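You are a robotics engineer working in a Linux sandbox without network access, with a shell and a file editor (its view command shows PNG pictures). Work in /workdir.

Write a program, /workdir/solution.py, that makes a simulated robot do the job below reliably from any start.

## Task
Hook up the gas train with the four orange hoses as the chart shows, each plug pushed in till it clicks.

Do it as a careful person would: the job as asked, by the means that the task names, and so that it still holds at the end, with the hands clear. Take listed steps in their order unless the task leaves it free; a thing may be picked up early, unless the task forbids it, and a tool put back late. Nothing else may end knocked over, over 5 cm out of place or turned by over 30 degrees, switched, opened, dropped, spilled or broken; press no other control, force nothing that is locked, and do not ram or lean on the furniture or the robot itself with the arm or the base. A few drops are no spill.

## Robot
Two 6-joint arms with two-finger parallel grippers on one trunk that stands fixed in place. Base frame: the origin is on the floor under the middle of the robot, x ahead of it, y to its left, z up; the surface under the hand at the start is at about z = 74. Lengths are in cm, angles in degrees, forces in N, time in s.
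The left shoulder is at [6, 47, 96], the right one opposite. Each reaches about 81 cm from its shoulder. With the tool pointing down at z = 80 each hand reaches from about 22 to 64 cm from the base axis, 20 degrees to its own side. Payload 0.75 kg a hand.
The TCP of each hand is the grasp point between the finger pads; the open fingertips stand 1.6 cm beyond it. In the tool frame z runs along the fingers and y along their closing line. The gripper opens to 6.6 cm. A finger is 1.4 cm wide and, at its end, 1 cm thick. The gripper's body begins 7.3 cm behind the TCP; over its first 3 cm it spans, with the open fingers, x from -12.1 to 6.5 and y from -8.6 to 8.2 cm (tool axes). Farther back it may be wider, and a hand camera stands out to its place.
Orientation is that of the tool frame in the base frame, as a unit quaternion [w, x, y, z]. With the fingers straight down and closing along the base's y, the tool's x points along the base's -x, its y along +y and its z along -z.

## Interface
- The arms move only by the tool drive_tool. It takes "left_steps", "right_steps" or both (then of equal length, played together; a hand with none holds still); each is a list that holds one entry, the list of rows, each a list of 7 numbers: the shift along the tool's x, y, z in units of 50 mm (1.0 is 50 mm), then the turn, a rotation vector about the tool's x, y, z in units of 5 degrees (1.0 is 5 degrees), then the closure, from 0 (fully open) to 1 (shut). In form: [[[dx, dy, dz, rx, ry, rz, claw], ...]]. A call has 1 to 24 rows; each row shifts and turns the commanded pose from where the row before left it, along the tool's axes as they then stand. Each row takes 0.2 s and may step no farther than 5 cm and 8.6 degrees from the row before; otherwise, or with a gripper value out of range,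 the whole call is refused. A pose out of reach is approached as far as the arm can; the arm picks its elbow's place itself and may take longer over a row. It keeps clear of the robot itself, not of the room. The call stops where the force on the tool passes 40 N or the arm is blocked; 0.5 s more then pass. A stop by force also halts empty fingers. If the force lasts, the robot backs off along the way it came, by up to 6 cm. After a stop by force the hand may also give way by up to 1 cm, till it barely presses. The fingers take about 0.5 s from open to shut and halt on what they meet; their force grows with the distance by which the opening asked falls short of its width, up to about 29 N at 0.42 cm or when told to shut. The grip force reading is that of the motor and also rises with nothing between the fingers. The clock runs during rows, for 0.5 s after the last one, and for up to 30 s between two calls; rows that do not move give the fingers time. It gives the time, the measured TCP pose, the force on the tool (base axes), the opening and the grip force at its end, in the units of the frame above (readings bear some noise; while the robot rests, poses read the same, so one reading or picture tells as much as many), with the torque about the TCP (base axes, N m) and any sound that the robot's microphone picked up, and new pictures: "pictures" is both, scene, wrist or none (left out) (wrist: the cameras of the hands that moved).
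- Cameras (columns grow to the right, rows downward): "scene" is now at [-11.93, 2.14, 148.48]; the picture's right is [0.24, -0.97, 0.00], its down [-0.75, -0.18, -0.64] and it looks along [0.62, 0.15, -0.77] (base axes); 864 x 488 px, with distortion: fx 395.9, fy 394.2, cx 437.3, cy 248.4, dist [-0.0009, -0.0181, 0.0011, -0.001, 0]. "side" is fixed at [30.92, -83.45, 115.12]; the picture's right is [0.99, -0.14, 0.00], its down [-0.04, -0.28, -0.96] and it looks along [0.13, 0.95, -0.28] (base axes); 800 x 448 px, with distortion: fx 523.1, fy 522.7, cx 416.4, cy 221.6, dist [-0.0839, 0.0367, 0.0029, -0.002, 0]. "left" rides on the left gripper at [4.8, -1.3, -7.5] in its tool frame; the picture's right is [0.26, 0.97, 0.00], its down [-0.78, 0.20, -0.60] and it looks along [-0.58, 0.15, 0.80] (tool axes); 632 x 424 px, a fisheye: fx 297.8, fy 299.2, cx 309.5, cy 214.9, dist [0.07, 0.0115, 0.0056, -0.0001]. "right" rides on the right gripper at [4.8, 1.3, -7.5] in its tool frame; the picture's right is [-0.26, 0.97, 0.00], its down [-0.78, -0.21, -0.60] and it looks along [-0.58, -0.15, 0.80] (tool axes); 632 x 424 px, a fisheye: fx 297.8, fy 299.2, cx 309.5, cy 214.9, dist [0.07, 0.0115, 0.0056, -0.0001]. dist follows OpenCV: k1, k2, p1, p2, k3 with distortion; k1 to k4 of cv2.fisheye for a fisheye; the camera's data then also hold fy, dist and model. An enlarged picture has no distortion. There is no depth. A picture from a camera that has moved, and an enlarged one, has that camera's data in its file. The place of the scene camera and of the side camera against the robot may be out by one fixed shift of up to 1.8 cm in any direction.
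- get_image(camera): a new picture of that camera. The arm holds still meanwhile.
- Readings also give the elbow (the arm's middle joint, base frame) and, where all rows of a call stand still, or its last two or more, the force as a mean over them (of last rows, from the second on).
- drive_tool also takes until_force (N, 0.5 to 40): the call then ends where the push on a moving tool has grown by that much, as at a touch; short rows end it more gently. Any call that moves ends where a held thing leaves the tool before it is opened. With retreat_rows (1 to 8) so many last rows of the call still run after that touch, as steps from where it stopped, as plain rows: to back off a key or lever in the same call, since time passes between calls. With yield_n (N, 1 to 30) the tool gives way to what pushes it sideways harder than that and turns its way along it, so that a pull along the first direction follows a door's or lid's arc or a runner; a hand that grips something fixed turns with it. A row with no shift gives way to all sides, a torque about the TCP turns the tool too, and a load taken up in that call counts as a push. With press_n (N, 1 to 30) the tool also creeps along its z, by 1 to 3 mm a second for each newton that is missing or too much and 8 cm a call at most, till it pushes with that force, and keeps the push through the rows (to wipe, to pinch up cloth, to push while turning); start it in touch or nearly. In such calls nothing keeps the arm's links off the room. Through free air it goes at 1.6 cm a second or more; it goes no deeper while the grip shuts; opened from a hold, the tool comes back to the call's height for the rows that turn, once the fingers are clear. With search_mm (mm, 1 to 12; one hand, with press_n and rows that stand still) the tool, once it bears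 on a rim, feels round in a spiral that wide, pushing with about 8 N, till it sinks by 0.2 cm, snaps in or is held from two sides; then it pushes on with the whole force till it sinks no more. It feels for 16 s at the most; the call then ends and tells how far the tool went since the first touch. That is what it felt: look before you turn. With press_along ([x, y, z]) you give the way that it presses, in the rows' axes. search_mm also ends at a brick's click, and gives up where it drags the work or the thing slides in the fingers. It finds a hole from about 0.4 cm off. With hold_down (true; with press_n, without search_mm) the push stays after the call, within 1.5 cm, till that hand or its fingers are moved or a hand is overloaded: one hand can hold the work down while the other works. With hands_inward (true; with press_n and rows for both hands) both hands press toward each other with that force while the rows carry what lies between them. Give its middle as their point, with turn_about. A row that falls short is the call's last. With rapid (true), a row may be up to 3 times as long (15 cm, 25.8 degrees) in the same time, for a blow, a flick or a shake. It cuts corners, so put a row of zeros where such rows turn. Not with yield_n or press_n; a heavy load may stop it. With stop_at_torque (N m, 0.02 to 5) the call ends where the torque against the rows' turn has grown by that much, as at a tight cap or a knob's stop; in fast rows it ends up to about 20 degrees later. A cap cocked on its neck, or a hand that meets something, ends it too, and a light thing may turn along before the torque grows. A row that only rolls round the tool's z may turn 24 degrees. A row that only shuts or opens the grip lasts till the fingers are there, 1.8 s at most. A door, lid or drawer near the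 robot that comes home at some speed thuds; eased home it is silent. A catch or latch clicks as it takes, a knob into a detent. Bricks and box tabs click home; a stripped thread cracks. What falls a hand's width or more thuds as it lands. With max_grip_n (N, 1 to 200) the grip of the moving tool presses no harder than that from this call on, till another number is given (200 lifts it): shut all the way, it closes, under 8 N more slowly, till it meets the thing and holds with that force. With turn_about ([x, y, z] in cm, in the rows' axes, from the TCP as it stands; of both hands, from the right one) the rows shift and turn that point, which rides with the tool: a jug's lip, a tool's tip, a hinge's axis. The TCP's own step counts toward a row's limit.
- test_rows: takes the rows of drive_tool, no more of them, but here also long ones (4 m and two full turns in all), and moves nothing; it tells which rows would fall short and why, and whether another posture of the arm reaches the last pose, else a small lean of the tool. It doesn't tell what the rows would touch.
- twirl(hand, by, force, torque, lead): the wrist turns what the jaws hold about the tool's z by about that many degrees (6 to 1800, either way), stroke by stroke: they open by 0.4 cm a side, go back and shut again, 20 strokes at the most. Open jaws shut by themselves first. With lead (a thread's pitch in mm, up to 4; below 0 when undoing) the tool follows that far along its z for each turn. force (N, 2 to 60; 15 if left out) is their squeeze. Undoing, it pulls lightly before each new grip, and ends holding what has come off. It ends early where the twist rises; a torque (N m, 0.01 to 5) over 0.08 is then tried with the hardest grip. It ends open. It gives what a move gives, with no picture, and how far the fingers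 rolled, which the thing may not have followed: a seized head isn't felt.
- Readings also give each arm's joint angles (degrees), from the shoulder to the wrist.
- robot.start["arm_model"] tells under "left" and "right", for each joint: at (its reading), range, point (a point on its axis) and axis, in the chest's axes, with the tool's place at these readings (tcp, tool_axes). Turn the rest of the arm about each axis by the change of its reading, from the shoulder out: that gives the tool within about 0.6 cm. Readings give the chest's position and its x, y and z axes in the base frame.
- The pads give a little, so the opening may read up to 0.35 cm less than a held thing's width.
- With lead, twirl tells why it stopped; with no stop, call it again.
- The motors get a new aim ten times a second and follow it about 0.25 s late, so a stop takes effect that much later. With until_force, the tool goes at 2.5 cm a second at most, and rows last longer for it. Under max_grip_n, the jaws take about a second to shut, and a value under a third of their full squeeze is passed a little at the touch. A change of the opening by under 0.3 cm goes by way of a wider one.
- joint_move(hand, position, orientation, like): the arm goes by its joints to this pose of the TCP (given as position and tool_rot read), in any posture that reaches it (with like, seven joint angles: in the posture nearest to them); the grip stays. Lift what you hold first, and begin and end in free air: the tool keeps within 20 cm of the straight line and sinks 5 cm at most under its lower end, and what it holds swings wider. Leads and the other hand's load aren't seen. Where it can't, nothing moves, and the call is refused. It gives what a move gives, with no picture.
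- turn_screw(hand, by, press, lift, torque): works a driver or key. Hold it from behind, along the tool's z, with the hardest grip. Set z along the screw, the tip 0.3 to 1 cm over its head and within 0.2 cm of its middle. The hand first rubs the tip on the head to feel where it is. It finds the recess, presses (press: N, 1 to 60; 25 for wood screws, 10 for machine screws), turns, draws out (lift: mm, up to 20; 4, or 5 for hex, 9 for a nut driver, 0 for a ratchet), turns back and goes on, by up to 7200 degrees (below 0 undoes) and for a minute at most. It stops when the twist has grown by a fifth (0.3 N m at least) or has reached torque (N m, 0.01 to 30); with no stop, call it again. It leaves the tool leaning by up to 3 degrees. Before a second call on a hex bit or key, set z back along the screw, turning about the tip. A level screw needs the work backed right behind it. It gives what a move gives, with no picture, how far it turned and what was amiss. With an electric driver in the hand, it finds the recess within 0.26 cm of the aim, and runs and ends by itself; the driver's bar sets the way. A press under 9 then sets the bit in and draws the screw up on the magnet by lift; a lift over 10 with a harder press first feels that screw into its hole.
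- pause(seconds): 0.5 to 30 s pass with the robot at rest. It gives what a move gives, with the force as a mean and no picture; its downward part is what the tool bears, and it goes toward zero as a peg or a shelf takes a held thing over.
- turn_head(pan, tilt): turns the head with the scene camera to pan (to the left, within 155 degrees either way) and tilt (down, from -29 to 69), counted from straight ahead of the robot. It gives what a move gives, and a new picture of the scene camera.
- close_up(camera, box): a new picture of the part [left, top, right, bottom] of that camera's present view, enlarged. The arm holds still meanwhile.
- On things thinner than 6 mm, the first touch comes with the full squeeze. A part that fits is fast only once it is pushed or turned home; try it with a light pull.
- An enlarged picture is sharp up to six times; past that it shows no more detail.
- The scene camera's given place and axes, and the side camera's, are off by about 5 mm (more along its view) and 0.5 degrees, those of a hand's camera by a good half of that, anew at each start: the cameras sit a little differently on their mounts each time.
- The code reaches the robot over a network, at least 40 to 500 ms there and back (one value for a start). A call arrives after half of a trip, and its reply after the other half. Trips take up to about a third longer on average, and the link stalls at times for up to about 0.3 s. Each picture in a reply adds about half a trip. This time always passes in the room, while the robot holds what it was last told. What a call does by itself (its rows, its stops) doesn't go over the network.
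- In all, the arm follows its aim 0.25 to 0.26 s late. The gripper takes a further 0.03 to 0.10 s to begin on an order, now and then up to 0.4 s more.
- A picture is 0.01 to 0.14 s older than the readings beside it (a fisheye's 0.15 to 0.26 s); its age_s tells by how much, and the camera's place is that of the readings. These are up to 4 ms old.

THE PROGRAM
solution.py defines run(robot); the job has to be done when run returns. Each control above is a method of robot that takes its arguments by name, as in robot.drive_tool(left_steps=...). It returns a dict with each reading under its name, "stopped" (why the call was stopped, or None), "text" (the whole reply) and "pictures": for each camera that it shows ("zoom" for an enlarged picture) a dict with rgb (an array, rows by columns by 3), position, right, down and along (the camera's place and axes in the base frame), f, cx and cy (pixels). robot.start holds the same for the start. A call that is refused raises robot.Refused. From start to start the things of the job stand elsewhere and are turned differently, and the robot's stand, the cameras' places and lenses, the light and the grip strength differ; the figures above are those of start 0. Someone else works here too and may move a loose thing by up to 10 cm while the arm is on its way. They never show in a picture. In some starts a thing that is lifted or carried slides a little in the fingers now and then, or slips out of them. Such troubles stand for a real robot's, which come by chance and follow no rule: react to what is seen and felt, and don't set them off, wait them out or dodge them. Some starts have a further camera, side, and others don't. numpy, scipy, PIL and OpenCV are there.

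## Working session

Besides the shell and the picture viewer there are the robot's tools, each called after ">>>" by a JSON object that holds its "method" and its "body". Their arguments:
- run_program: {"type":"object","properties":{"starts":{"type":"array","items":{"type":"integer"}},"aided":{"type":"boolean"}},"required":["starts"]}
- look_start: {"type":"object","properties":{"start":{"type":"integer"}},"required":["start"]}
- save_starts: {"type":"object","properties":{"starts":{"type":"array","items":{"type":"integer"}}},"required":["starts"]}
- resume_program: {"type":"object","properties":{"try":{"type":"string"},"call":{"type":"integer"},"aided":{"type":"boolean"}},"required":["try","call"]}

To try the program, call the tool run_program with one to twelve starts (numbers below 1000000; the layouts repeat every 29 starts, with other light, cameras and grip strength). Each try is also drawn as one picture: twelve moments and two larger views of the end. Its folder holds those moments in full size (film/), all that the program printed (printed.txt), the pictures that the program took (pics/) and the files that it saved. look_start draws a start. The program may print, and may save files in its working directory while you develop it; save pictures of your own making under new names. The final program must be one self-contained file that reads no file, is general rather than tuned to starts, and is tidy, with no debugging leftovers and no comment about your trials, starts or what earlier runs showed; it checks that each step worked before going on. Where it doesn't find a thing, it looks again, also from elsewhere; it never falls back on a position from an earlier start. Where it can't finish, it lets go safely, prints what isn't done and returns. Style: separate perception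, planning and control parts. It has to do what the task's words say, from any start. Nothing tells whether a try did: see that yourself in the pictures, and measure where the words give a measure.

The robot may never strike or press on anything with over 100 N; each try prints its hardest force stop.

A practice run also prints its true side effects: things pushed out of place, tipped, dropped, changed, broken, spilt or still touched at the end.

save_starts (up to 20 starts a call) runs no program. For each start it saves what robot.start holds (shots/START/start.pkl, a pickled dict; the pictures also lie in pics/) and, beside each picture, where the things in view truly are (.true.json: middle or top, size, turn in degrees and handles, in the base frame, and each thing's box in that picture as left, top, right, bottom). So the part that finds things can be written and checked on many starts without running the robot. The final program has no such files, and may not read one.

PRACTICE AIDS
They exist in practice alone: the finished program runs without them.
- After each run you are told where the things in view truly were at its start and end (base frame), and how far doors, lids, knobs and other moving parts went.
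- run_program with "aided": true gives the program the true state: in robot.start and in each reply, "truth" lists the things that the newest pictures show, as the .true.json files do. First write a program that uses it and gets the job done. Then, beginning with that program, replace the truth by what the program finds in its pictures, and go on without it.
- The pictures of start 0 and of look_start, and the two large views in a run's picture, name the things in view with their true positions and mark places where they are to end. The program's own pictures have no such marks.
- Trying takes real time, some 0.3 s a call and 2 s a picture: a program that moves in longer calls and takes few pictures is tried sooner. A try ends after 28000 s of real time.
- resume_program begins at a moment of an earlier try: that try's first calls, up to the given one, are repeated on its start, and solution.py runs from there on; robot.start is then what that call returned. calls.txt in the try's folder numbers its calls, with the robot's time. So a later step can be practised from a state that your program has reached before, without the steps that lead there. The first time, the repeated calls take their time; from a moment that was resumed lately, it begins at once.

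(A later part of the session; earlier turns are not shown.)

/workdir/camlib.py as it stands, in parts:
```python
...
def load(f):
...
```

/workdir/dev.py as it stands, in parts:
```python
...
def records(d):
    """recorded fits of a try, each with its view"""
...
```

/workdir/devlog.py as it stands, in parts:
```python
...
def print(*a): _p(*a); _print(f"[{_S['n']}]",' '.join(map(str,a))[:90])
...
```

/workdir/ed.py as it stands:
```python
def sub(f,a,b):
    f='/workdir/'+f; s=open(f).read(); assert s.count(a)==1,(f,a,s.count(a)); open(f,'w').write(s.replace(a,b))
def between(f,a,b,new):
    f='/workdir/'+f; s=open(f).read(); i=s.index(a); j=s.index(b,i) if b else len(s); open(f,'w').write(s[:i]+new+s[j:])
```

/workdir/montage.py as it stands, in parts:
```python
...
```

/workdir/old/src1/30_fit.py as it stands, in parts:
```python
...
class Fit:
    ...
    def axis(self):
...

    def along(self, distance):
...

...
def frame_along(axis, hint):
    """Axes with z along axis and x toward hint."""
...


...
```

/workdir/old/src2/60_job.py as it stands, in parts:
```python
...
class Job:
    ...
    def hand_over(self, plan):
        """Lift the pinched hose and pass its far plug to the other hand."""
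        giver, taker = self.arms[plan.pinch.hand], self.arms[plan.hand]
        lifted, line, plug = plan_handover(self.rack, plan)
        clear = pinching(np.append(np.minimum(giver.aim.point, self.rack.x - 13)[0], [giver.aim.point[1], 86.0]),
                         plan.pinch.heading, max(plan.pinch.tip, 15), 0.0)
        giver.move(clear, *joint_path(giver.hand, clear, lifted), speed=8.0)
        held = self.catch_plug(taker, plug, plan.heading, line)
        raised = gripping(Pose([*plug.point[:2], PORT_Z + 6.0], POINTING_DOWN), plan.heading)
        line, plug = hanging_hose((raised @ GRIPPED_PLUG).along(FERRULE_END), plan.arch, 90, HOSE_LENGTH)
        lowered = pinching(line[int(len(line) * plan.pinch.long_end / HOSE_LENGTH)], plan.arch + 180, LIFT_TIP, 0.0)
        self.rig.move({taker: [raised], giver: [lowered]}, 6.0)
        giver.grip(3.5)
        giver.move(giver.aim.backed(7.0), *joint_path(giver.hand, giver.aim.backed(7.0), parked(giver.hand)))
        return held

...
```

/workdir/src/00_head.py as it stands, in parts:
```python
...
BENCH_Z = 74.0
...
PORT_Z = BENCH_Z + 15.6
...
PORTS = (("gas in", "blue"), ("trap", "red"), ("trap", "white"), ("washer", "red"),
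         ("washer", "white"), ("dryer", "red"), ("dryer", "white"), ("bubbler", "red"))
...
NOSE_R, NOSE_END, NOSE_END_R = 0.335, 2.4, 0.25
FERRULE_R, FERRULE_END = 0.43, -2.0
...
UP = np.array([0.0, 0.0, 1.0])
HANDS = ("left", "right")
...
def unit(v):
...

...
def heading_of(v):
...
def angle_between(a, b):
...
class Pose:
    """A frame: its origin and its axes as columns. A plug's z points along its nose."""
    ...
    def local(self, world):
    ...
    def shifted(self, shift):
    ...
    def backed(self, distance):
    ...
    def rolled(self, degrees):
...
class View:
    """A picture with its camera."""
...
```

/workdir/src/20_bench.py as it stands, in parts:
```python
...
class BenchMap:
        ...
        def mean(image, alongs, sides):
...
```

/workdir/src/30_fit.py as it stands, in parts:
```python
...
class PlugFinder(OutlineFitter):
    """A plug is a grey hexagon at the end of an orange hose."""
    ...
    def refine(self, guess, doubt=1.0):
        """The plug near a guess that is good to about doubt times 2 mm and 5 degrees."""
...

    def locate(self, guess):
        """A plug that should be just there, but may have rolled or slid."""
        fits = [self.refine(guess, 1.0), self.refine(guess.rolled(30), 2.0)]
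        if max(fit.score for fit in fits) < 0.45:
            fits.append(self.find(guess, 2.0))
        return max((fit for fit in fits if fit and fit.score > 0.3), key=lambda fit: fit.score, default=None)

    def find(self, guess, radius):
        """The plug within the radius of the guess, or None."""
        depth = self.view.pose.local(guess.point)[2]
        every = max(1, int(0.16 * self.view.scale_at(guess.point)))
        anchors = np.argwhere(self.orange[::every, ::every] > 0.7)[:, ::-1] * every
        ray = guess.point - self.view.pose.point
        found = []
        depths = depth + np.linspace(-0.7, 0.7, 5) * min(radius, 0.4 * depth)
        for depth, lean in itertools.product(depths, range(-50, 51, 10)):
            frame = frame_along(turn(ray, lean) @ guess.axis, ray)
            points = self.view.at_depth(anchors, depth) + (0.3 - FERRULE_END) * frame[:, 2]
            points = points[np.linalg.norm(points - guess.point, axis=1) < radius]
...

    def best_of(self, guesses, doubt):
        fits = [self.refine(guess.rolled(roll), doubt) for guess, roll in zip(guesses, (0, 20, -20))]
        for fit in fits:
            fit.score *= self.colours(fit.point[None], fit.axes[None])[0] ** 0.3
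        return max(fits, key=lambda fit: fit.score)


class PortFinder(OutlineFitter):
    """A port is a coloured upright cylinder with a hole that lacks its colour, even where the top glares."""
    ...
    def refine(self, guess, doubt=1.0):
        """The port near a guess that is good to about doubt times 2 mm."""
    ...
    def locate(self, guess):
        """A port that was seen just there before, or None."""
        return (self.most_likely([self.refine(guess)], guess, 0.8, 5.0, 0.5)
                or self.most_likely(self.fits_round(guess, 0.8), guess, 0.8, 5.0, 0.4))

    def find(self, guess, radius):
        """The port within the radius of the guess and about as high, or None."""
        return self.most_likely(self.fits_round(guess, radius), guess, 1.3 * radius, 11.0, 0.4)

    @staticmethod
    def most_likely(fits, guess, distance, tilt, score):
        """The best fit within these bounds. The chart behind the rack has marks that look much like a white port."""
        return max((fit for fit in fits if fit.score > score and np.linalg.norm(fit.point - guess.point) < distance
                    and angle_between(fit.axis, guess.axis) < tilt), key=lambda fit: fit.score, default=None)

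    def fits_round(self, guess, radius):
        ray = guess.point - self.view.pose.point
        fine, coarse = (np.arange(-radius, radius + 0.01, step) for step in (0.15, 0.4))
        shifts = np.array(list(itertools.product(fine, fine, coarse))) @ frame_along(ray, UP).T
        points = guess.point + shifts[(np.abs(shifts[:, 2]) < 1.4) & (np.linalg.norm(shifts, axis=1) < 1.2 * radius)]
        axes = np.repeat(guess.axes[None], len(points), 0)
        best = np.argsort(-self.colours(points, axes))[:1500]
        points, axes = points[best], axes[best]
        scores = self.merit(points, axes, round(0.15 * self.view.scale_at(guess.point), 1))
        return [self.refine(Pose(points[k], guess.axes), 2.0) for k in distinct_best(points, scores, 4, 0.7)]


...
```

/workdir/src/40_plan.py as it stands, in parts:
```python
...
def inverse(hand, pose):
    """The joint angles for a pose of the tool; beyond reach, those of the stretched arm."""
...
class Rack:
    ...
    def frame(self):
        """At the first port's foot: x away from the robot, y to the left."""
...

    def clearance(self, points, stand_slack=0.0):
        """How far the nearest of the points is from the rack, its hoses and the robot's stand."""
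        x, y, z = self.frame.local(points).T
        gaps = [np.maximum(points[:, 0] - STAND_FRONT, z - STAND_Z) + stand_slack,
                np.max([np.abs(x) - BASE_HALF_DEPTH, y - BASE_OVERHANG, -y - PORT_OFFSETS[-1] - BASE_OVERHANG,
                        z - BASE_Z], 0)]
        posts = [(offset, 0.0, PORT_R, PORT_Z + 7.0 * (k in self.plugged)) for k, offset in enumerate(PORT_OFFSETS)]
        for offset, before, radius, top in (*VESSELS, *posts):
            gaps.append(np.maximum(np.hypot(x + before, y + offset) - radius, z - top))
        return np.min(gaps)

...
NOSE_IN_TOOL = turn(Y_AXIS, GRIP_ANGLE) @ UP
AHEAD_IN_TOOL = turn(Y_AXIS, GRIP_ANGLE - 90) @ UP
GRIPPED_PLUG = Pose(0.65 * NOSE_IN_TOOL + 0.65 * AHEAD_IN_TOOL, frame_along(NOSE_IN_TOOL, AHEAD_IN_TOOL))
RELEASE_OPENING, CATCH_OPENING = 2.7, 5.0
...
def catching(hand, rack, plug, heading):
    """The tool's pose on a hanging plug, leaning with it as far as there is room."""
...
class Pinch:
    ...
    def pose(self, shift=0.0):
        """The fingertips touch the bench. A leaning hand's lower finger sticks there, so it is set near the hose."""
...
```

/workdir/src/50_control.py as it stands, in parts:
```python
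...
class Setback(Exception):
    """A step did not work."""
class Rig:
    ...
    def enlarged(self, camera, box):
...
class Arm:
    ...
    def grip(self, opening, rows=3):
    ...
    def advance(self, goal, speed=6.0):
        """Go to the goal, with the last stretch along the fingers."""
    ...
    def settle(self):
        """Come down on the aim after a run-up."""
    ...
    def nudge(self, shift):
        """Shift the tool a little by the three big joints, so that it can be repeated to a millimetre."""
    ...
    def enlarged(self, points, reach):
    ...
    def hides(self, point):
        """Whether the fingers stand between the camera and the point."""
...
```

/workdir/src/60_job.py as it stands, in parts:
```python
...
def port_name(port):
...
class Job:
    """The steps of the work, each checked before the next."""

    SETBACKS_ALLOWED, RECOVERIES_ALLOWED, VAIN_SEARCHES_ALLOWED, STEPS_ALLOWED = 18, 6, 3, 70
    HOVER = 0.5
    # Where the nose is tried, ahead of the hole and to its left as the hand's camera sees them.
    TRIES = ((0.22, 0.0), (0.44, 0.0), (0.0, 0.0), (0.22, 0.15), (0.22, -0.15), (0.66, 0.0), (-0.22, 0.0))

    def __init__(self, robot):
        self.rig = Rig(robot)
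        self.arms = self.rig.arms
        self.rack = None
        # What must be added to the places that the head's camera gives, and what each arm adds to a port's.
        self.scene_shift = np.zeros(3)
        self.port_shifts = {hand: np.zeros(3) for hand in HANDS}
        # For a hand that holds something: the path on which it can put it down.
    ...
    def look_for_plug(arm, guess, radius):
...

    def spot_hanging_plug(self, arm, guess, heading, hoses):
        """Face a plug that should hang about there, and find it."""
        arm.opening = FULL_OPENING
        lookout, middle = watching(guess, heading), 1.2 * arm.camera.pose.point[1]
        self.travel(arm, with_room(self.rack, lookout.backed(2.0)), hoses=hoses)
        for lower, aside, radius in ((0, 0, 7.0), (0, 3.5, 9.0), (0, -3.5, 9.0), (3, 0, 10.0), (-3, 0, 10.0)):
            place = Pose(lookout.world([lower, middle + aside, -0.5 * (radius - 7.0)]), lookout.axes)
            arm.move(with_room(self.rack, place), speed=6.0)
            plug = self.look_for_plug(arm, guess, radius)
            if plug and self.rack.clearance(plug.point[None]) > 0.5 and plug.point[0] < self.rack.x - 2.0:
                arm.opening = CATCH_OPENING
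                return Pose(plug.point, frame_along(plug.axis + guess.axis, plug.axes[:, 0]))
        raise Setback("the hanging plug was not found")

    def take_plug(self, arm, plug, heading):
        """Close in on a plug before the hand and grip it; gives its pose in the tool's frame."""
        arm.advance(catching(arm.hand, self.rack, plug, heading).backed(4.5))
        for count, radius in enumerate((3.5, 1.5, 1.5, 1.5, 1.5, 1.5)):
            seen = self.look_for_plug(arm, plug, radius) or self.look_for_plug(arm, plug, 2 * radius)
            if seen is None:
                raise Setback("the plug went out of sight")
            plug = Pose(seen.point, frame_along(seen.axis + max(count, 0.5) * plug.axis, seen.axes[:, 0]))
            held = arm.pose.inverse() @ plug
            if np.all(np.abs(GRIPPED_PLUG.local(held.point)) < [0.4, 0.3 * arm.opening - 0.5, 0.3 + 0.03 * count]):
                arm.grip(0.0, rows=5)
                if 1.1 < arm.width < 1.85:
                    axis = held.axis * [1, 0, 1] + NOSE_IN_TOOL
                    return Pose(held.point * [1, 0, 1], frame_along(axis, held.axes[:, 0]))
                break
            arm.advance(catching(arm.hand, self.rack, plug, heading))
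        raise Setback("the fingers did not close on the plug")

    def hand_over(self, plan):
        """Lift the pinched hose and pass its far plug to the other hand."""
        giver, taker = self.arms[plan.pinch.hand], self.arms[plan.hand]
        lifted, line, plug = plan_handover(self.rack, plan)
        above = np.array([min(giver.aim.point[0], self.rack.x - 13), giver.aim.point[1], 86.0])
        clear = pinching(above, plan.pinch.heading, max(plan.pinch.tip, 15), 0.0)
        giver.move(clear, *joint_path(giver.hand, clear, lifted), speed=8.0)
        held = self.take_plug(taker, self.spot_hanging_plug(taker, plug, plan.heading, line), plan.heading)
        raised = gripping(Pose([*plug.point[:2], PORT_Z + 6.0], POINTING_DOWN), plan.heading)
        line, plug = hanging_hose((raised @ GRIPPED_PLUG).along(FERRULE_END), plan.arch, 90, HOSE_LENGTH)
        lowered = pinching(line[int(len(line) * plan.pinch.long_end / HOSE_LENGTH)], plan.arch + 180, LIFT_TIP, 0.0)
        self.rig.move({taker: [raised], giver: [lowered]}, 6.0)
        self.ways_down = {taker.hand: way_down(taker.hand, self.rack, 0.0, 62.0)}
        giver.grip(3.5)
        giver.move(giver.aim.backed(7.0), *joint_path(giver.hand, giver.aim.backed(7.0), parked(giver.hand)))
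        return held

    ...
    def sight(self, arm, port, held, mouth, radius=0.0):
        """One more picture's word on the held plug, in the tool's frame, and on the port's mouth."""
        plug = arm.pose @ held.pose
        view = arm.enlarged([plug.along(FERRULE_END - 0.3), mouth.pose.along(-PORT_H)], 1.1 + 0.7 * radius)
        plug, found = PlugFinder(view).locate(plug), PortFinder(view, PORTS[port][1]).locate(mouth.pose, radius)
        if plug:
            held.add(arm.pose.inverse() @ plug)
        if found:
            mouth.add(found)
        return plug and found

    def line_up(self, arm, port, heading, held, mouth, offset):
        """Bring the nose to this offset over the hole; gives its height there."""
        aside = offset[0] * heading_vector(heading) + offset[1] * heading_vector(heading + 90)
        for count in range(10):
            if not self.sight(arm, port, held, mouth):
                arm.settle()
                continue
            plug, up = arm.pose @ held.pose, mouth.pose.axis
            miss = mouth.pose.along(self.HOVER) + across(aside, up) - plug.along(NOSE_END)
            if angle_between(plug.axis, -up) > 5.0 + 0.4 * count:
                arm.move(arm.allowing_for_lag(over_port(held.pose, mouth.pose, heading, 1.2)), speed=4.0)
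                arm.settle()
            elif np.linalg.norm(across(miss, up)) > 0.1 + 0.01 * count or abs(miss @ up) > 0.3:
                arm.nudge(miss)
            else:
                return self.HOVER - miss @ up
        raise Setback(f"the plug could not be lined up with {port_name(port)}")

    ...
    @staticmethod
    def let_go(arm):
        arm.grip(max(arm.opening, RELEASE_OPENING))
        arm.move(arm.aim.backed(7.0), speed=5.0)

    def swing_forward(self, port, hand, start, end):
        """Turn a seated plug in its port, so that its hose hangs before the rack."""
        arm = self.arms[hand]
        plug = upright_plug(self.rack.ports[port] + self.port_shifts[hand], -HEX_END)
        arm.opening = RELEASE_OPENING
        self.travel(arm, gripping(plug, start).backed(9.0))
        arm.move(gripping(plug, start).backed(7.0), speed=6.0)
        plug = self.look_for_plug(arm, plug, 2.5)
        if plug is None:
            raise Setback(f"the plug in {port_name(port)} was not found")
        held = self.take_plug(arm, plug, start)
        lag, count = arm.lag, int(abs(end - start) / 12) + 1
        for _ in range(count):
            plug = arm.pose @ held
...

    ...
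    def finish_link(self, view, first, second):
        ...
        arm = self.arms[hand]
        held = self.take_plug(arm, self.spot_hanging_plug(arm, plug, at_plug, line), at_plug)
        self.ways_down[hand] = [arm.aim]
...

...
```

```bash
cd /workdir && cat t_ploc.py t_hloc.py t_hstat.py t_held.py t_swing.py; ls runs | tail -20
```

```text
from dev import *
def replay(d,a=0,b=1e9,verbose=False):
    R=[r for r in records(d) if r['cls']=='PortFinder' and a<=r['n']<=b and r['file']]; last=-99; out=[]
    for r in R:
        F=PortFinder(View(load(r['file'])),r['colour'])
        if r['args'][0]>2 and r['n']-last>3: mouth=Average(Pose(*r['guess']),0,6)
        last=r['n']
        f=F.locate(mouth.pose) if mouth.count else F.find(mouth.pose,r['args'][0])
        if f: mouth.add(f)
        diff=None if not(f and r['res']) else np.linalg.norm(f.point-r['res'][0])
        if verbose or diff is None or diff>0.15: print(d[5:],r['n'],r['colour'],f and (f.point,f.axis,round(f.score,2)),'was',r['res'] and (r['res'][0],round(r['res'][2],2)),flush=True)
        out.append(diff)
    return out
if __name__=='__main__':
    replay('runs/036_start131',440,492,True)
from dev import *
def tool(r,h):
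    p,q,w=r['tools'][h]; return Pose(p,Rotation.from_quat(np.roll(q,-1)).as_matrix())
cases=[('036_start132',177,228,'left'),('036_start126',378,386,'left'),('036_start126',430,442,'left'),('036_start119',243,262,'right'),('033_start18',119,131,'left'),('032_start16',35,47,'right'),('031_start12',372,383,'right'),('034_start23',163,174,'right')]
ims=[]
for d,a,b,h in cases:
    print(d)
    for r in records('runs/'+d):
        if r['cls']=='PlugFinder' and a<=r['n']<=b and r['file']:
            F=PlugFinder(View(load(r['file']))); g=Pose(*r['guess']); ray=unit(g.point-F.view.pose.point); t=time.time()
            fits=[Pose(*r['res'])]+[F.refine(g.shifted(s*ray).rolled(k),1.0) for s in (-0.6,0.0,0.6) for k in (0,20,-20)]
            T=GRIPPED_PLUG.inverse()@tool(r,h).inverse()
            fits=[fits[0]]+sorted(fits[1:],key=lambda f:-f.score)[:3]
            print('  ',r['n'],' '.join(f"({(T@f).point[0]:.2f},{(T@f).point[2]:.2f},{np.degrees((T@f).axis[0]):.0f},r{heading_of((T@f).axes[:,0])%60:.0f},s{f.score:.2f})" for f in fits),round(time.time()-t,1))
from dev import *
def tool(r,h):
    p,q,w=r['tools'][h]; return Pose(p,Rotation.from_quat(np.roll(q,-1)).as_matrix())
N=0;bad=[]
for d in sorted(glob.glob('runs/03[1-9]*')+glob.glob('runs/0[4-9]*')):
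    try: R=pickle.load(open(d+'/rec.pkl','rb'))
    except Exception: continue
    groups=[];prev=None
    for r in R:
        if r['cls']=='PlugFinder':
            if r['fn']=='locate':
                if prev!='locate': groups.append([])
                groups[-1].append(r)
            prev=r['fn']
    for g in groups:
        h=min(HANDS,key=lambda h:np.linalg.norm(np.array(g[0]['tools'][h][0])-g[0]['guess'][0]))
        X=[]
        for r in g:
            if not r['res']: X.append(None); continue
            P=GRIPPED_PLUG.inverse()@tool(r,h).inverse()@Pose(*r['res'][:2]); X.append(np.r_[P.point,np.degrees(P.axis[:2]),r['res'][2],r['n']])
        N+=len(X); Y=np.array([x for x in X if x is not None]); m=np.median(Y,0)
        off=np.linalg.norm(Y[:,:3]-m[:3],axis=1); t=np.linalg.norm(Y[:,3:5]-m[3:5],axis=1)
        if len(Y)<len(X) or off.max()>0.35 or t.max()>8:
            print(d[5:],g[0]['n'],h,' '.join('None' if x is None else f"({x[0]:.2f},{x[2]:.2f},{x[3]:.0f},s{x[5]:.2f})" for x in X[:16]))
print(N)
import re,glob,numpy as np
P=r'\]\s+([lr]) \[\s*([-\d.]+)\s+([-\d.]+)\s+([-\d.]+)\s*\] F\[\s*(-?\d+)\s+(-?\d+)\s+(-?\d+)\] w([\d.]+)'
rows=[]
for f in sorted(glob.glob('runs/03[1-9]*/log.txt')+glob.glob('runs/0[4-9]*/log.txt')):
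    L=open(f).read().split('\n'); new=False
    for i,l in enumerate(L):
        if '== spot_hanging' in l: kind='second' if any('ARCH' in x for x in L[i-2:i]) else 'first'
        if '== plug_in' in l: new=True; port=int(re.search(r'plug_in \[(\d)',l)[1])
        if '== push_home' in l:
            s=[x for x in L[max(0,i-8):i] if 'sight nose' in x]
            if not s: continue
            v=[np.array(x.split(),float) for x in re.findall(r'\[([^\]]*)\]',s[-1])[1:]]
            seq=[]
            for x in L[i+1:]:
                p=re.search(P,x)
                if not p: break
                seq.append(p)
                if 'snap' in x: break
            ok='snap' in x
            res='ok' if ok else 'wedge' if len(seq)>11 else 'top'
            rows.append(dict(f=f[5:-8],n=l[:5],kind=kind,first=new,port=port,hand=seq[0][1],nose=v[0],tilt=v[1],held=v[2],ht=v[3],res=res,k=len(seq),F=max(int(p[7]) for p in seq),w=float(seq[0][8]))); new=False
import pickle; pickle.dump(rows,open('v/held.pkl','wb'))
np.set_printoptions(precision=2,suppress=True)
for kind in ('first','second'):
  for hand in 'lr':
    R=[r for r in rows if r['kind']==kind and r['first'] and r['hand']==hand]; H=np.array([r['held'] for r in R]); T=np.array([r['ht'] for r in R])
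    print(kind,hand,len(R),'held',H.mean(0),H.std(0),'tilt',T.mean(0),T.std(0),'first try ok',np.mean([r['res']=='ok' for r in R]).round(2))
for lo,hi in ((-2,-0.3),(-0.3,-0.1),(-0.1,0.1),(0.1,0.25),(0.25,0.4),(0.4,2)):
    R=[r for r in rows if lo<=r['held'][0]<hi]
    print(lo,hi,len(R),{k:sum(r['res']==k for r in R) for k in ('ok','top','wedge')},'pushes',np.mean([r['k'] for r in R if r['res']=='ok']).round(1),'F',np.percentile([r['F'] for r in R if r['res']=='ok'],[50,90,100]))
for r in rows:
    if r['res']=='wedge' or r['k']>=11: print(r['f'],r['n'],r['kind'],r['port'],r['hand'],r['res'],r['k'],r['F'],r['held'],r['ht'],r['tilt'],r['w'])
from dev import *
from functools import lru_cache
import collections
L={}
for s in range(29):
    p=load(f'shots/{s}/pics/000_scene.png')
racks=[(53.8,26),(53.8,16),(53.8,37),(46.3,15),(46.3,32),(41.8,21)]
_ph=port_headings; cache={}
def port_headings(hand,rack,port,held=GRIPPED_PLUG,spare=5.0):
    k=(hand,rack.ports[0,0],rack.ports[0,1],frozenset(rack.plugged),port,spare)
    if k not in cache: cache[k]=_ph(hand,rack,port,held,spare)
    return cache[k]
for x,y in racks[int(sys.argv[1])::2]:
    r=Rack(np.array([[x,y-o,PORT_Z] for o in PORT_OFFSETS]))
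    for link in LINKS:
        for hand in HANDS:
            first,second=link if hand=='left' else link[::-1]
            r.plugged=set(range(8))-set(link)
            if not [1 for c,h in port_headings(hand,r,first)]: continue
            r.plugged.add(first); out=[]
            for a0 in (60,85,100,120,140,160,175,190,210):
                a=wrap(-SIDE[hand]*a0); n=0
                while n<6:
                    plan=plan_second_plug(r,first,second,a)
                    if plan and abs(a)>=113-4*n: break
                    sw=plan_swing(r,first,second,a,0.0)
                    if not sw: n='X' if not plan else f'{n}t'; break
                    a=wrap(a+sw[2]-sw[1]); n+=1
                out.append(str(n))
            print(x,y,first,second,hand,' '.join(out),flush=True)
033_start17
033_start18
033_start19
033_start20
034_start21
034_start22
034_start23
034_start24
035_start25
035_start26
035_start27
035_start28
036_start119
036_start121
036_start125
036_start126
036_start130
036_start131
036_start132
036_start135
```

```bash
cd /workdir && cat > /tmp/e1.py <<'EOF'
from ed import *
F='src/30_fit.py'
between(F,'    def locate(self, guess):\n        """A port that was seen','    def fits_round','''    def locate(self, guess):
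        """A port that was seen just there before, or None."""
        return (self.most_likely([self.refine(guess)], guess, 5.0, 0.5, 0.13)
                or self.most_likely(self.fits_round(guess, 1.2), guess, 5.0, 0.36, 0.13))

    def find(self, guess, radius):
        """The port within the radius of the guess and about as high, or None."""
        return self.most_likely(self.fits_round(guess, radius), guess, 11.0, 0.4, 0.0)

    @staticmethod
    def most_likely(fits, guess, tilt, score, per_cm):
        """The best fit that leans no more than this and is the clearer the farther it lies from the
        guess, since the chart behind the rack has marks that look much like a white port."""
        fits = [fit for fit in fits if angle_between(fit.axis, guess.axis) < tilt
                and fit.score > score + per_cm * np.linalg.norm(fit.point - guess.point)]
        return max(fits, key=lambda fit: fit.score, default=None)

''')
J='src/60_job.py'
sub(J,'''        plug, found = PlugFinder(view).locate(plug), PortFinder(view, PORTS[port][1]).locate(mouth.pose, radius)
''','''        plug, ports = PlugFinder(view).locate(plug), PortFinder(view, PORTS[port][1])
        found = ports.locate(mouth.pose) if mouth.count else ports.find(mouth.pose, radius)
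''')
sub(J,'''            if not self.sight(arm, port, held, mouth):
                arm.settle()
''','''            if not self.sight(arm, port, held, mouth):
                arm.nudge(0.25 * UP)
''')
between(J,'    @staticmethod\n    def look_for_plug','    def spot_hanging_plug','''    def look_for_plug(self, arm, guess, radius):
        """The plug near the guess, nose down. A seated plug is not taken for one that hangs free."""
        view = arm.enlarged([guess.along(NOSE_END), guess.along(FERRULE_END - 1.0)], radius)
        plug = PlugFinder(view).find(guess, radius)
        if (plug and plug.point[2] > BENCH_Z + 2.0 and plug.axis[2] < -0.65 and not arm.hides(plug.point)
                and self.rack.is_at_ports(plug) == self.rack.is_at_ports(guess)):
            return plug
        return None

''')
between(J,'    def take_plug','    def hand_over','''    def take_plug(self, arm, plug, heading):
        """Close in on a plug before the hand and grip it; gives its pose in the tool's frame, or None."""
        arm.advance(catching(arm.hand, self.rack, plug, heading).backed(4.5))
        for count, radius in enumerate((3.5, 1.5, 1.5, 1.5, 1.5, 1.5)):
            seen = self.look_for_plug(arm, plug, radius) or self.look_for_plug(arm, plug, 2 * radius)
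            if seen is None:
                return None
            plug = Pose(seen.point, frame_along(seen.axis + max(count, 0.5) * plug.axis, seen.axes[:, 0]))
            held = arm.pose.inverse() @ plug
            slack = np.array([0.3, 0.3 * arm.opening - 0.5, 0.3]) + 0.03 * count
            if np.all(np.abs(GRIPPED_PLUG.local(held.point)) < slack):
                arm.grip(0.0, rows=5)
                axes = frame_along(held.axis * [1, 0, 1] + NOSE_IN_TOOL, held.axes[:, 0])
                return Pose(held.point * [1, 0, 1], axes) if 1.1 < arm.width < 1.85 else None
            arm.advance(catching(arm.hand, self.rack, plug, heading))
        return None

    def catch_plug(self, arm, guess, heading, hoses):
        """Find and grip a plug that hangs about there; gives its pose in the tool's frame."""
        for _ in range(3):
            if held := self.take_plug(arm, self.spot_hanging_plug(arm, guess, heading, hoses), heading):
                return held
            print("The hanging plug was missed.")
            self.let_go(arm, CATCH_OPENING)
        raise Setback("the fingers did not close on the plug")

''')
sub(J,'held = self.take_plug(taker, self.spot_hanging_plug(taker, plug, plan.heading, line), plan.heading)','held = self.catch_plug(taker, plug, plan.heading, line)')
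sub(J,'held = self.take_plug(arm, self.spot_hanging_plug(arm, plug, at_plug, line), at_plug)','held = self.catch_plug(arm, plug, at_plug, line)')
sub(J,'''    def let_go(arm):
        arm.grip(max(arm.opening, RELEASE_OPENING))
''','''    def let_go(arm, opening=RELEASE_OPENING):
        arm.grip(opening)
''')
sub(J,'''        if plug is None:
            raise Setback(f"the plug in {port_name(port)} was not found")
        held = self.take_plug(arm, plug, start)
''','''        held = plug and self.take_plug(arm, plug, start)
        if not held:
            raise Setback(f"the plug in {port_name(port)} could not be gripped")
''')
sub(J,'''    TRIES = ((0.22, 0.0), (0.44, 0.0), (0.0, 0.0), (0.22, 0.15), (0.22, -0.15), (0.66, 0.0), (-0.22, 0.0))
''','''    TRIES = ((0.22, 0.0), (0.44, 0.0), (0.0, 0.0), (0.22, 0.15), (0.22, -0.15), (0.66, 0.0), (-0.22, 0.0),
             (0.33, 0.0), (0.44, 0.15), (0.44, -0.15), (0.11, 0.0), (0.22, 0.0))
''')
P='src/40_plan.py'
sub(P,'''    def clearance(self, points, stand_slack=0.0):''','''    def is_at_ports(self, plug):
        """Whether a plug seems to be about as high and as far back as the seated ones."""
        return plug.point[2] > PORT_Z - 2.5 and plug.point[0] > self.x - 8.0

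    def clearance(self, points, stand_slack=0.0):''')
sub(P,'0.65 * NOSE_IN_TOOL + 0.65 * AHEAD_IN_TOOL','0.65 * NOSE_IN_TOOL + 0.5 * AHEAD_IN_TOOL')
EOF
PYTHONPATH=. python3 /tmp/e1.py && (python3 t_swing.py 0 > /tmp/sw0.txt & python3 t_swing.py 1 > /tmp/sw1.txt; wait; cat /tmp/sw0.txt /tmp/sw1.txt)
```

```text
53.8 26 0 2 left 1 1 1 0 0 0 0 0 0
53.8 26 1 3 left 3 2 1 0 0 0 0 0 0
53.8 26 3 1 right 2 1 1 0 0 0 0 0 0
53.8 26 4 5 left 2 1 1 0 0 0 0 0 0
53.8 26 5 4 right 2 1 1 0 0 0 0 0 0
53.8 26 7 6 right 1 1 1 0 0 0 0 0 0
53.8 37 0 2 left 2 1 1 0 0 0 0 0 0
53.8 37 1 3 left 5 3 1 0 0 0 0 0 0
53.8 37 4 5 left 2 1 1 0 0 0 0 0 0
53.8 37 5 4 right 2 1 1 0 0 0 0 0 0
53.8 37 6 7 left 2 1 1 0 0 0 0 0 0
53.8 37 7 6 right 1 1 1 0 0 0 0 0 0
46.3 32 0 2 left 1 1 1 0 0 0 0 0 0
46.3 32 1 3 left 3 2 1 0 0 0 0 0 0
46.3 32 4 5 left 2 1 1 0 0 0 0 1 0
46.3 32 5 4 right 2 1 1 0 0 0 0 0 0
46.3 32 6 7 left 2 1 1 0 0 0 1 0 0
46.3 32 7 6 right 1 1 1 0 0 0 0 0 0
53.8 16 0 2 left 1 1 1 0 0 0 0 0 0
53.8 16 2 0 right 3 2 1 0 0 0 0 0 0
53.8 16 1 3 left 2 1 1 0 0 0 0 0 0
53.8 16 3 1 right 2 1 1 0 0 0 0 0 0
53.8 16 5 4 right 2 1 1 0 0 0 0 0 0
53.8 16 7 6 right 1 1 1 0 0 0 0 0 0
46.3 15 0 2 left 1 1 1 0 0 0 0 0 0
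46.3 15 2 0 right 2 1 1 0 0 0 1 0 0
46.3 15 1 3 left 2 1 1 0 0 0 0 0 0
46.3 15 3 1 right 2 1 1 0 0 0 0 0 0
46.3 15 5 4 right 1 1 1 0 0 0 0 0 0
46.3 15 7 6 right 1 1 1 0 0 0 0 0 0
41.8 21 0 2 left 1 1 1 0 0 1 1 2 2
41.8 21 2 0 right 1 1 1 0 1 1 1 2 3
41.8 21 1 3 left 2 1 1 0 1 1 2 2 1
41.8 21 3 1 right 2 1 1 0 1 1 2 2 3
41.8 21 4 5 left 2 1 1 0 1 1 2 1 1
41.8 21 5 4 right 1 1 1 0 1 1 2 1 1
41.8 21 7 6 right 1 1 1 0 0 1 1 2 2
```

```bash
cd /workdir && cat > /tmp/hx.py <<'EOF'
import re,glob,numpy as np,pickle
# where hanging plugs were found relative to the rack
rows=[]
for d in sorted(glob.glob('runs/03[1-9]*')):
    try: R=pickle.load(open(d+'/rec.pkl','rb'))
    except Exception: continue
    X=[r['res'][0][0] for r in R if r['cls']=='PortFinder' and r['res']]
    if not X: continue
    x=np.median(X)
    for r in R:
        if r['cls']=='PlugFinder' and r['fn']=='find' and r['res'] and r['args'][0]>=7:
            p=r['res'][0]; rows.append((d[5:],r['n'],round(p[0]-x,1),round(p[2],1),round(r['res'][2],2),round(r['guess'][0][2],1)))
print(len(rows))
print([r for r in rows if r[3]>85 and r[2]>-11])
EOF
python3 /tmp/hx.py
```

```text
245
[('033_start19', 84, np.float64(-10.9), np.float64(87.4), 0.5, np.float64(89.0)), ('034_start22', 23, np.float64(-10.8), np.float64(88.1), 0.42, np.float64(89.0)), ('034_start23', 24, np.float64(-8.4), np.float64(86.7), 0.51, np.float64(89.0)), ('036_start126', 45, np.float64(-10.2), np.float64(85.5), 0.62, np.float64(89.0)), ('036_start126', 275, np.float64(-9.7), np.float64(86.4), 0.53, np.float64(89.0)), ('036_start131', 132, np.float64(-9.3), np.float64(91.0), 0.55, np.float64(89.0)), ('036_start131', 334, np.float64(-5.6), np.float64(91.0), 0.42, np.float64(89.0)), ('036_start132', 383, np.float64(-8.4), np.float64(92.7), 0.36, np.float64(89.0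)), ('036_start132', 386, np.float64(-2.3), np.float64(92.3), 0.52, np.float64(92.7))]
```

```bash
cd /workdir && cat > /tmp/hx2.py <<'EOF'
from dev import *
for d in ['runs/033_start19','runs/034_start22','runs/034_start23','runs/036_start126','runs/036_start131','runs/036_start132']:
    R=records(d)
    x=np.median([r['res'][0][0] for r in R if r['cls']=='PortFinder' and r['res']])
    for r in R:
        if r['cls']=='PlugFinder' and r['fn']=='find' and r['args'][0]>=7 and r['file'] and r['guess'][0][2]>88:
            F=PlugFinder(View(load(r['file']))); g=Pose(*r['guess'])
            if not r['res']: print(d[5:],r['n'],None); continue
            p=Pose(*r['res']); ray=p.point-F.view.pose.point
            b=p.shifted(ray*(x-p.point[0])/ray[0]); f=F.best_of([b]*3,3.0)
            w=F.find(g,11.0)
            print(d[5:],r['n'],(p.point-[x,0,0]).round(1),round(p.score,2),'| behind',(f.point-[x,0,0]).round(1),round(f.score,2),'| wide',w and ((w.point-[x,0,0]).round(1),round(w.score,2)),flush=True)
EOF
PYTHONPATH=. python3 /tmp/hx2.py
```

```text
Traceback (most recent call last):
  File "/tmp/hx2.py", line 1, in <module>
    from dev import *
  File "/workdir/dev.py", line 2, in <module>
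    for _f in sorted(glob.glob('/workdir/src/*.py')): exec(compile(open(_f).read(),_f,'exec'))
                                                      ~~~~^^^^^^^^^^^^^^^^^^^^^^^^^^^^^^^^^^^^
  File "/workdir/src/00_head.py", line 10, in <module>
    import cv2
ModuleNotFoundError: No module named 'cv2'
```

```bash
cd /workdir && PYTHONPATH=.:$PYTHONPATH python3 /tmp/hx2.py
```

```text
033_start19 26 [-13.8   5.2  88. ] 0.47 | behind [ 0.1  3.5 84. ] 0.29 | wide (array([-13.9,   5.2,  88. ]), np.float32(0.45))
033_start19 29 [-12.8   3.4  88.2] 0.48 | behind [-0.8 -1.1 87.5] 0.36 | wide (array([-13.7,   3.6,  88.7]), np.float32(0.47))
033_start19 84 [-10.9   2.7  87.4] 0.5 | behind [ 0.4  2.1 87.1] 0.39 | wide (array([-10.9,   2.7,  87.4]), np.float32(0.5))
033_start19 190 [-14.1  -2.7  85.8] 0.48 | behind [ 2.3  1.9 82.2] 0.39 | wide (array([-14.1,  -2.7,  85.8]), np.float32(0.48))
034_start22 23 [-10.8   6.7  88.1] 0.42 | behind [ 0.7  7.  88. ] 0.35 | wide (array([-11.8,   6.6,  88.3]), np.float32(0.42))
034_start22 134 [-14.7  -5.7  91.2] 0.58 | behind [ 0.  -9.8 90.1] 0.34 | wide (array([-14.7,  -5.7,  91.2]), np.float32(0.58))
034_start22 251 [-11.5   6.9  89.2] 0.52 | behind [ 1.2 11.2 89. ] 0.33 | wide (array([-11.5,   6.9,  89.2]), np.float32(0.52))
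034_start22 371 [-12.2   5.4  87.6] 0.45 | behind [ 1.2  9.6 86.6] 0.35 | wide (array([-12.2,   5.4,  87.6]), np.float32(0.45))
034_start23 24 [-8.4 -2.5 86.7] 0.51 | behind [-1.  -1.3 86.1] 0.35 | wide (array([-8.4, -2.5, 86.7]), np.float32(0.51))
034_start23 117 [-13.4  -4.9  87.7] 0.48 | behind [ 0.9 -5.  86. ] 0.3 | wide (array([-13.4,  -4.9,  87.7]), np.float32(0.48))
034_start23 228 [-11.8   4.5  91.1] 0.65 | behind [ 2.1  7.9 93.6] 0.49 | wide (array([-11.8,   4.5,  91.1]), np.float32(0.65))
034_start23 335 [-11.3   3.9  89.5] 0.64 | behind [-1.6  6.5 89.9] 0.46 | wide (array([-11.3,   3.9,  89.5]), np.float32(0.64))
036_start126 45 [-10.2  -4.   85.5] 0.62 | behind [-1.6 -3.1 84.2] 0.4 | wide (array([-10.2,  -4. ,  85.5]), np.float32(0.62))
036_start126 145 [-7.7 -2.9 84.8] 0.5 | behind [-4.5 -2.8 83.7] 0.35 | wide (array([-7.7, -2.9, 84.8]), np.float32(0.5))
036_start126 184 [-13.7   2.2  86.9] 0.57 | behind [-2.5  4.  84. ] 0.29 | wide (array([-13.7,   2.2,  86.9]), np.float32(0.57))
036_start126 275 [-9.7 -5.2 86.4] 0.53 | behind [ 0.2 -5.4 84.8] 0.41 | wide (array([-9.7, -5.2, 86.4]), np.float32(0.53))
036_start126 367 [-15.3   3.   86.8] 0.59 | behind [ 1.8  6.3 83.7] 0.32 | wide (array([-15.3,   3. ,  86.8]), np.float32(0.59))
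036_start126 549 [-14.6   2.6  86.9] 0.47 | behind [ 0.7  6.7 84.5] 0.3 | wide (array([-14.5,   2.6,  86.9]), np.float32(0.47))
036_start126 593 [-15.    3.8  88.4] 0.5 | behind [ 1.6  8.7 89.1] 0.4 | wide (array([-15.1,   3.7,  88.4]), np.float32(0.51))
036_start126 637 [-13.2   3.4  89.6] 0.53 | behind [ 1.8  7.3 91.3] 0.41 | wide (array([-13.4,   3.3,  89.7]), np.float32(0.53))
036_start131 25 [-12.3  -3.3  89.8] 0.46 | behind [ 0.3 -0.6 89. ] 0.41 | wide (array([-12.3,  -3.3,  89.8]), np.float32(0.47))
036_start131 132 [-9.3 -3.8 91. ] 0.55 | behind [-1.4 -3.8 91.1] 0.45 | wide (array([-9.3, -3.8, 91. ]), np.float32(0.55))
036_start131 134 [-11.9  -4.6  91. ] 0.54 | behind [-1.8 -6.5 92. ] 0.46 | wide (array([-11.8,  -4.6,  91. ]), np.float32(0.54))
036_start131 244 [-12.8  -3.9  89.2] 0.57 | behind [ 2.5 -5.9 88.4] 0.35 | wide (array([-12.8,  -3.9,  89.2]), np.float32(0.56))
036_start131 334 [-5.6  3.1 91. ] 0.42 | behind [-0.4  3.9 91.4] 0.57 | wide (array([-1.7,  3.7, 91.3]), np.float32(0.43))
036_start131 373 [-13.7   3.4  87.2] 0.52 | behind [ 2.1  7.7 86. ] 0.42 | wide (array([-13.7,   3.4,  87.2]), np.float32(0.52))
036_start132 23 [-15.3  -0.8  89.2] 0.56 | behind [-0.7  5.3 85.5] 0.31 | wide (array([-15.3,  -0.8,  89.2]), np.float32(0.56))
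036_start132 130 [-18.2  -1.2  90.8] 0.49 | behind [ 1.   5.  91.6] 0.38 | wide (array([-18.2,  -1.2,  90.8]), np.float32(0.49))
036_start132 262 [-17.1  -1.6  92.3] 0.55 | behind [-1.8  0.3 95.1] 0.5 | wide (array([-16. ,  -1.5,  92.2]), np.float32(0.55))
036_start132 383 [-8.4 -3.9 92.7] 0.36 | behind [-1.9 -2.1 93.1] 0.54 | wide (array([-21.4,   1.6,  85.9]), np.float32(0.52))
036_start132 386 [-2.3 -4.3 92.3] 0.52 | behind [ 1.3 -3.2 91.8] 0.4 | wide (array([-2.3, -4.3, 92.3]), np.float32(0.52))
036_start132 430 [-15.7   2.2  85.4] 0.61 | behind [ 1.1  3.7 83.3] 0.32 | wide (array([-15.7,   2.2,  85.4]), np.float32(0.61))
```

```bash
cd /workdir && cat > /tmp/e2.py <<'EOF'
from ed import *
J='src/60_job.py'; F='src/30_fit.py'; P='src/40_plan.py'
between(J,'    def look_for_plug','    def spot_hanging_plug','''    def look_for_plug(self, arm, guess, radius, seated=False):
        """The plug near the guess, nose down. A seated plug is not taken for one that hangs free."""
        finder = PlugFinder(arm.enlarged([guess.along(NOSE_END), guess.along(FERRULE_END - 1.0)], radius))
        plug = finder.find(guess, radius)
        if not plug or plug.point[2] < BENCH_Z + 2.0 or plug.axis[2] > -0.65 or arm.hides(plug.point):
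            return None
        return plug if seated or plug.point[2] < PORT_Z - 2.0 or finder.lies_before(plug, self.rack.x) else None

''')
sub(J,'def take_plug(self, arm, plug, heading):','def take_plug(self, arm, plug, heading, seated=False):')
sub(J,'self.look_for_plug(arm, plug, radius) or self.look_for_plug(arm, plug, 2 * radius)','self.look_for_plug(arm, plug, radius, seated) or self.look_for_plug(arm, plug, 2 * radius, seated)')
sub(J,'plug = self.look_for_plug(arm, plug, 2.5)','plug = self.look_for_plug(arm, plug, 2.5, seated=True)')
sub(J,'self.take_plug(arm, plug, start)','self.take_plug(arm, plug, start, seated=True)')
between(P,'    def is_at_ports','    def clearance','')
sub(F,'''    def best_of(self, guesses, doubt):
        fits = [self.refine(guess.rolled(roll), doubt) for guess, roll in zip(guesses, (0, 20, -20))]
''','''    def lies_before(self, plug, x):
        """Whether a plug that was found is well short of this x, and not one there that passes for a nearer one."""
        ray = plug.point - self.view.pose.point
        farther = plug.shifted(ray * (x - plug.point[0]) / ray[0])
        return plug.point[0] < x - 5.0 and plug.score > self.best_of([farther] * 3, 3.0).score

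    def best_of(self, guesses, doubt):
        fits = [self.refine(guess.rolled(roll), doubt) for guess, roll in zip(guesses, (0, 20, -20))]
''')
EOF
PYTHONPATH=.:$PYTHONPATH python3 /tmp/e2.py
cat > t_hloc2.py <<'EOF'
from dev import *
def tool(r,h):
    p,q,w=r['tools'][h]; return Pose(p,Rotation.from_quat(np.roll(q,-1)).as_matrix())
out={}
for d in sys.argv[2:]:
    groups=[];prev=None
    for r in records(d):
        if r['cls']=='PlugFinder':
            if r['fn']=='locate':
                if prev!='locate': groups.append([])
                groups[-1].append(r)
            prev=r['fn']
    for g in groups:
        h=min(HANDS,key=lambda h:np.linalg.norm(np.array(g[0]['tools'][h][0])-g[0]['guess'][0]))
        rows=[]
        for r in g[:12]:
            if not r['file']: continue
            F=PlugFinder(View(load(r['file']))); G=Pose(*r['guess']); ray=unit(G.point-F.view.pose.point)
            T=GRIPPED_PLUG.inverse()@tool(r,h).inverse()
            fits=[r['res'] and Pose(*r['res'])]+[F.refine(G.shifted(s*ray).rolled(k),1.0) for s,k in ((-0.5,20),(-0.5,-20),(0.5,20),(0.5,-20),(-0.5,0),(0.5,0))]
            rows.append((r['n'],[f and np.r_[(T@f).point,np.degrees((T@f).axis[:2]),heading_of((T@f).axes[:,0])%60,f.score] for f in fits]))
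        out[(d,g[0]['n'])]=rows
    pickle.dump(out,open(sys.argv[1],'wb'))
EOF
(python3 t_hloc2.py v/h0.pkl runs/036_start1{19,21,25,26} & python3 t_hloc2.py v/h1.pkl runs/036_start1{30,31,32,35}; wait) 2>&1 | tail -3
```

```text
(no output)
```

```bash
cd /workdir && cat > /tmp/h3.py <<'EOF'
import pickle,numpy as np
D={**pickle.load(open('v/h0.pkl','rb')),**pickle.load(open('v/h1.pkl','rb'))}
def pick(f,idx,margin):
    c=[x for k,x in enumerate(f) if k in idx and x is not None]
    b=max(c,key=lambda x:x[-1]) if c else None
    if f[0] is None: return b
    return b if b is not None and b[-1]>f[0][-1]+margin else f[0]
for name,idx,m in (('base',[],0),('4',[1,2,3,4],0),('4m',[1,2,3,4],0.015),('6',[1,2,3,4,5,6],0),('2',[5,6],0)):
    J=[];T=[];S=[]
    for k,rows in D.items():
        X=np.array([x for x in (pick(f,idx,m) for n,f in rows) if x is not None])
        if len(X)<3: continue
        X=X[1:]; med=np.median(X,0); J+=list(np.linalg.norm(X[:,:3]-med[:3],axis=1)); T+=list(np.linalg.norm(X[:,3:5]-med[3:5],axis=1)); S+=list(X[:,-1])
    J=np.array(J);T=np.array(T)
    print(name,len(J),np.percentile(J,[50,90,97]).round(2),(J>0.3).sum(),np.percentile(T,[50,90,97]).round(1),np.mean(S).round(3))
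for k,rows in D.items():
    ch=[(n,f[0],pick(f,[1,2,3,4,5,6],0)) for n,f in rows]
    if any(a is None or np.linalg.norm(a[:3]-b[:3])>0.25 for n,a,b in ch):
        print(k[0][5:],k[1]); 
        for j in (1,2): print('   ',' '.join('None' if c[j] is None else f"({c[j][0]:.2f},{c[j][2]:.2f},{c[j][3]:.0f},r{c[j][5]:.0f},s{c[j][6]:.2f})" for c in ch[:9]))
EOF
python3 /tmp/h3.py
```

```text
base 289 [0.03 0.13 0.26] 4 [0.3 2.5 4.9] 0.617
4 289 [0.03 0.16 0.26] 5 [0.3 2.6 4.7] 0.622
4m 289 [0.03 0.15 0.26] 5 [0.3 2.6 4.6] 0.62
6 289 [0.03 0.16 0.26] 6 [0.3 2.6 4.8] 0.623
2 289 [0.03 0.12 0.26] 5 [0.3 2.2 4.1] 0.62
036_start119 243
    (0.45,-0.14,-1,r2,s0.69) (0.24,-0.17,1,r3,s0.63) (0.67,-0.02,-3,r57,s0.63) (0.61,-0.09,-1,r58,s0.61) (0.61,-0.07,-2,r57,s0.61) (0.37,-0.14,1,r3,s0.63) (0.63,-0.08,-1,r57,s0.60) (0.65,-0.06,-2,r57,s0.62)
    (0.43,-0.14,-0,r2,s0.69) (0.39,-0.14,0,r2,s0.64) (0.65,-0.02,-2,r57,s0.63) (0.31,-0.15,2,r3,s0.61) (0.61,-0.07,-2,r57,s0.61) (0.35,-0.14,1,r3,s0.63) (0.63,-0.08,-1,r57,s0.60) (0.62,-0.07,-2,r58,s0.62)
036_start119 283
    (0.27,-0.00,0,r2,s0.66) (0.27,0.00,1,r2,s0.68) (0.48,0.08,-1,r55,s0.62) (0.23,0.00,3,r59,s0.59)
    (0.30,0.00,-0,r2,s0.66) (0.29,0.01,1,r1,s0.69) (0.22,0.03,1,r60,s0.63) (0.19,-0.01,3,r60,s0.61)
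036_start119 569
    (0.08,0.00,-2,r1,s0.67) (0.06,0.03,-2,r1,s0.64) (-0.17,0.03,4,r1,s0.63) (0.06,0.03,-2,r57,s0.60) (0.23,0.09,-2,r59,s0.60)
    (0.08,0.00,-2,r1,s0.67) (0.06,0.03,-2,r0,s0.65) (-0.17,0.03,4,r1,s0.63) (0.02,0.02,-0,r59,s0.62) (-0.03,0.03,-0,r3,s0.61)
036_start121 346
    (0.43,0.08,0,r0,s0.70) (0.32,0.01,1,r60,s0.67) (0.26,-0.01,2,r1,s0.64) (0.24,0.01,2,r1,s0.64) (0.51,0.07,-0,r53,s0.64) (0.21,0.01,2,r2,s0.64)
    (0.42,0.08,1,r0,s0.70) (0.33,0.02,1,r59,s0.67) (0.26,-0.00,2,r0,s0.64) (0.26,0.02,2,r60,s0.64) (0.32,0.03,1,r59,s0.65) (0.49,0.07,-0,r54,s0.65)
036_start126 197
    (0.05,-0.17,0,r57,s0.69) (0.02,-0.20,1,r57,s0.67) (0.19,-0.15,-1,r58,s0.58) (-0.16,-0.13,2,r57,s0.63)
    (0.04,-0.17,0,r57,s0.69) (0.02,-0.20,1,r57,s0.67) (-0.10,-0.20,2,r57,s0.66) (-0.16,-0.13,2,r57,s0.63)
036_start126 288
    (0.11,-0.15,1,r0,s0.66) (0.08,-0.16,1,r60,s0.64) (0.33,-0.10,-1,r54,s0.60) (0.05,-0.16,1,r0,s0.61) (0.31,-0.10,-1,r53,s0.60)
    (0.11,-0.15,1,r1,s0.66) (0.08,-0.16,1,r60,s0.64) (0.04,-0.15,1,r0,s0.62) (0.04,-0.16,1,r0,s0.61) (0.32,-0.10,-1,r52,s0.60)
036_start126 378
    (0.43,-0.34,7,r0,s0.62) (0.45,-0.35,7,r0,s0.60) (0.39,-0.36,8,r59,s0.58) (0.74,-0.28,5,r59,s0.51) (0.29,-0.67,11,r59,s0.66) (0.31,-0.64,11,r59,s0.67) (0.33,-0.60,11,r59,s0.67) (0.26,-0.63,11,r56,s0.65) (0.32,-0.63,11,r59,s0.67)
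    (0.43,-0.34,7,r0,s0.62) (0.39,-0.36,7,r59,s0.62) (0.19,-0.39,8,r58,s0.60) (0.41,-0.33,7,r0,s0.56) (0.29,-0.67,11,r59,s0.66) (0.31,-0.64,11,r59,s0.67) (0.33,-0.60,11,r59,s0.67) (0.32,-0.62,11,r59,s0.67) (0.32,-0.63,11,r59,s0.68)
036_start126 650
    (0.62,-0.25,11,r8,s0.59) (0.62,-0.24,10,r10,s0.58) (0.63,-0.21,10,r0,s0.57) (0.68,-0.23,11,r0,s0.57) (0.47,-0.47,8,r9,s0.60) (0.69,-0.43,7,r1,s0.53) (0.73,-0.38,7,r1,s0.54)
    (0.58,-0.25,11,r32,s0.61) (0.63,-0.24,10,r18,s0.60) (0.63,-0.21,10,r60,s0.57) (0.68,-0.23,11,r0,s0.57) (0.46,-0.47,8,r10,s0.60) (0.43,-0.47,8,r9,s0.60) (0.46,-0.41,8,r11,s0.60)
036_start132 177
    (-0.25,0.19,2,r56,s0.66) (-0.27,0.19,2,r55,s0.63) (-0.23,0.21,2,r56,s0.57) (0.49,0.35,-3,r32,s0.54) (0.48,0.43,-4,r26,s0.57) (0.39,0.59,-3,r29,s0.56) (0.53,0.57,-3,r31,s0.54) (0.45,0.36,-3,r29,s0.55) (0.48,0.35,-4,r24,s0.55)
    (-0.25,0.19,2,r56,s0.66) (-0.28,0.19,2,r55,s0.63) (-0.23,0.21,2,r56,s0.58) (-0.13,0.28,-7,r57,s0.57) (0.48,0.43,-4,r26,s0.57) (-0.23,0.45,2,r56,s0.58) (0.48,0.56,-2,r21,s0.58) (-0.10,0.22,0,r56,s0.58) (-0.14,0.23,-2,r58,s0.63)
```

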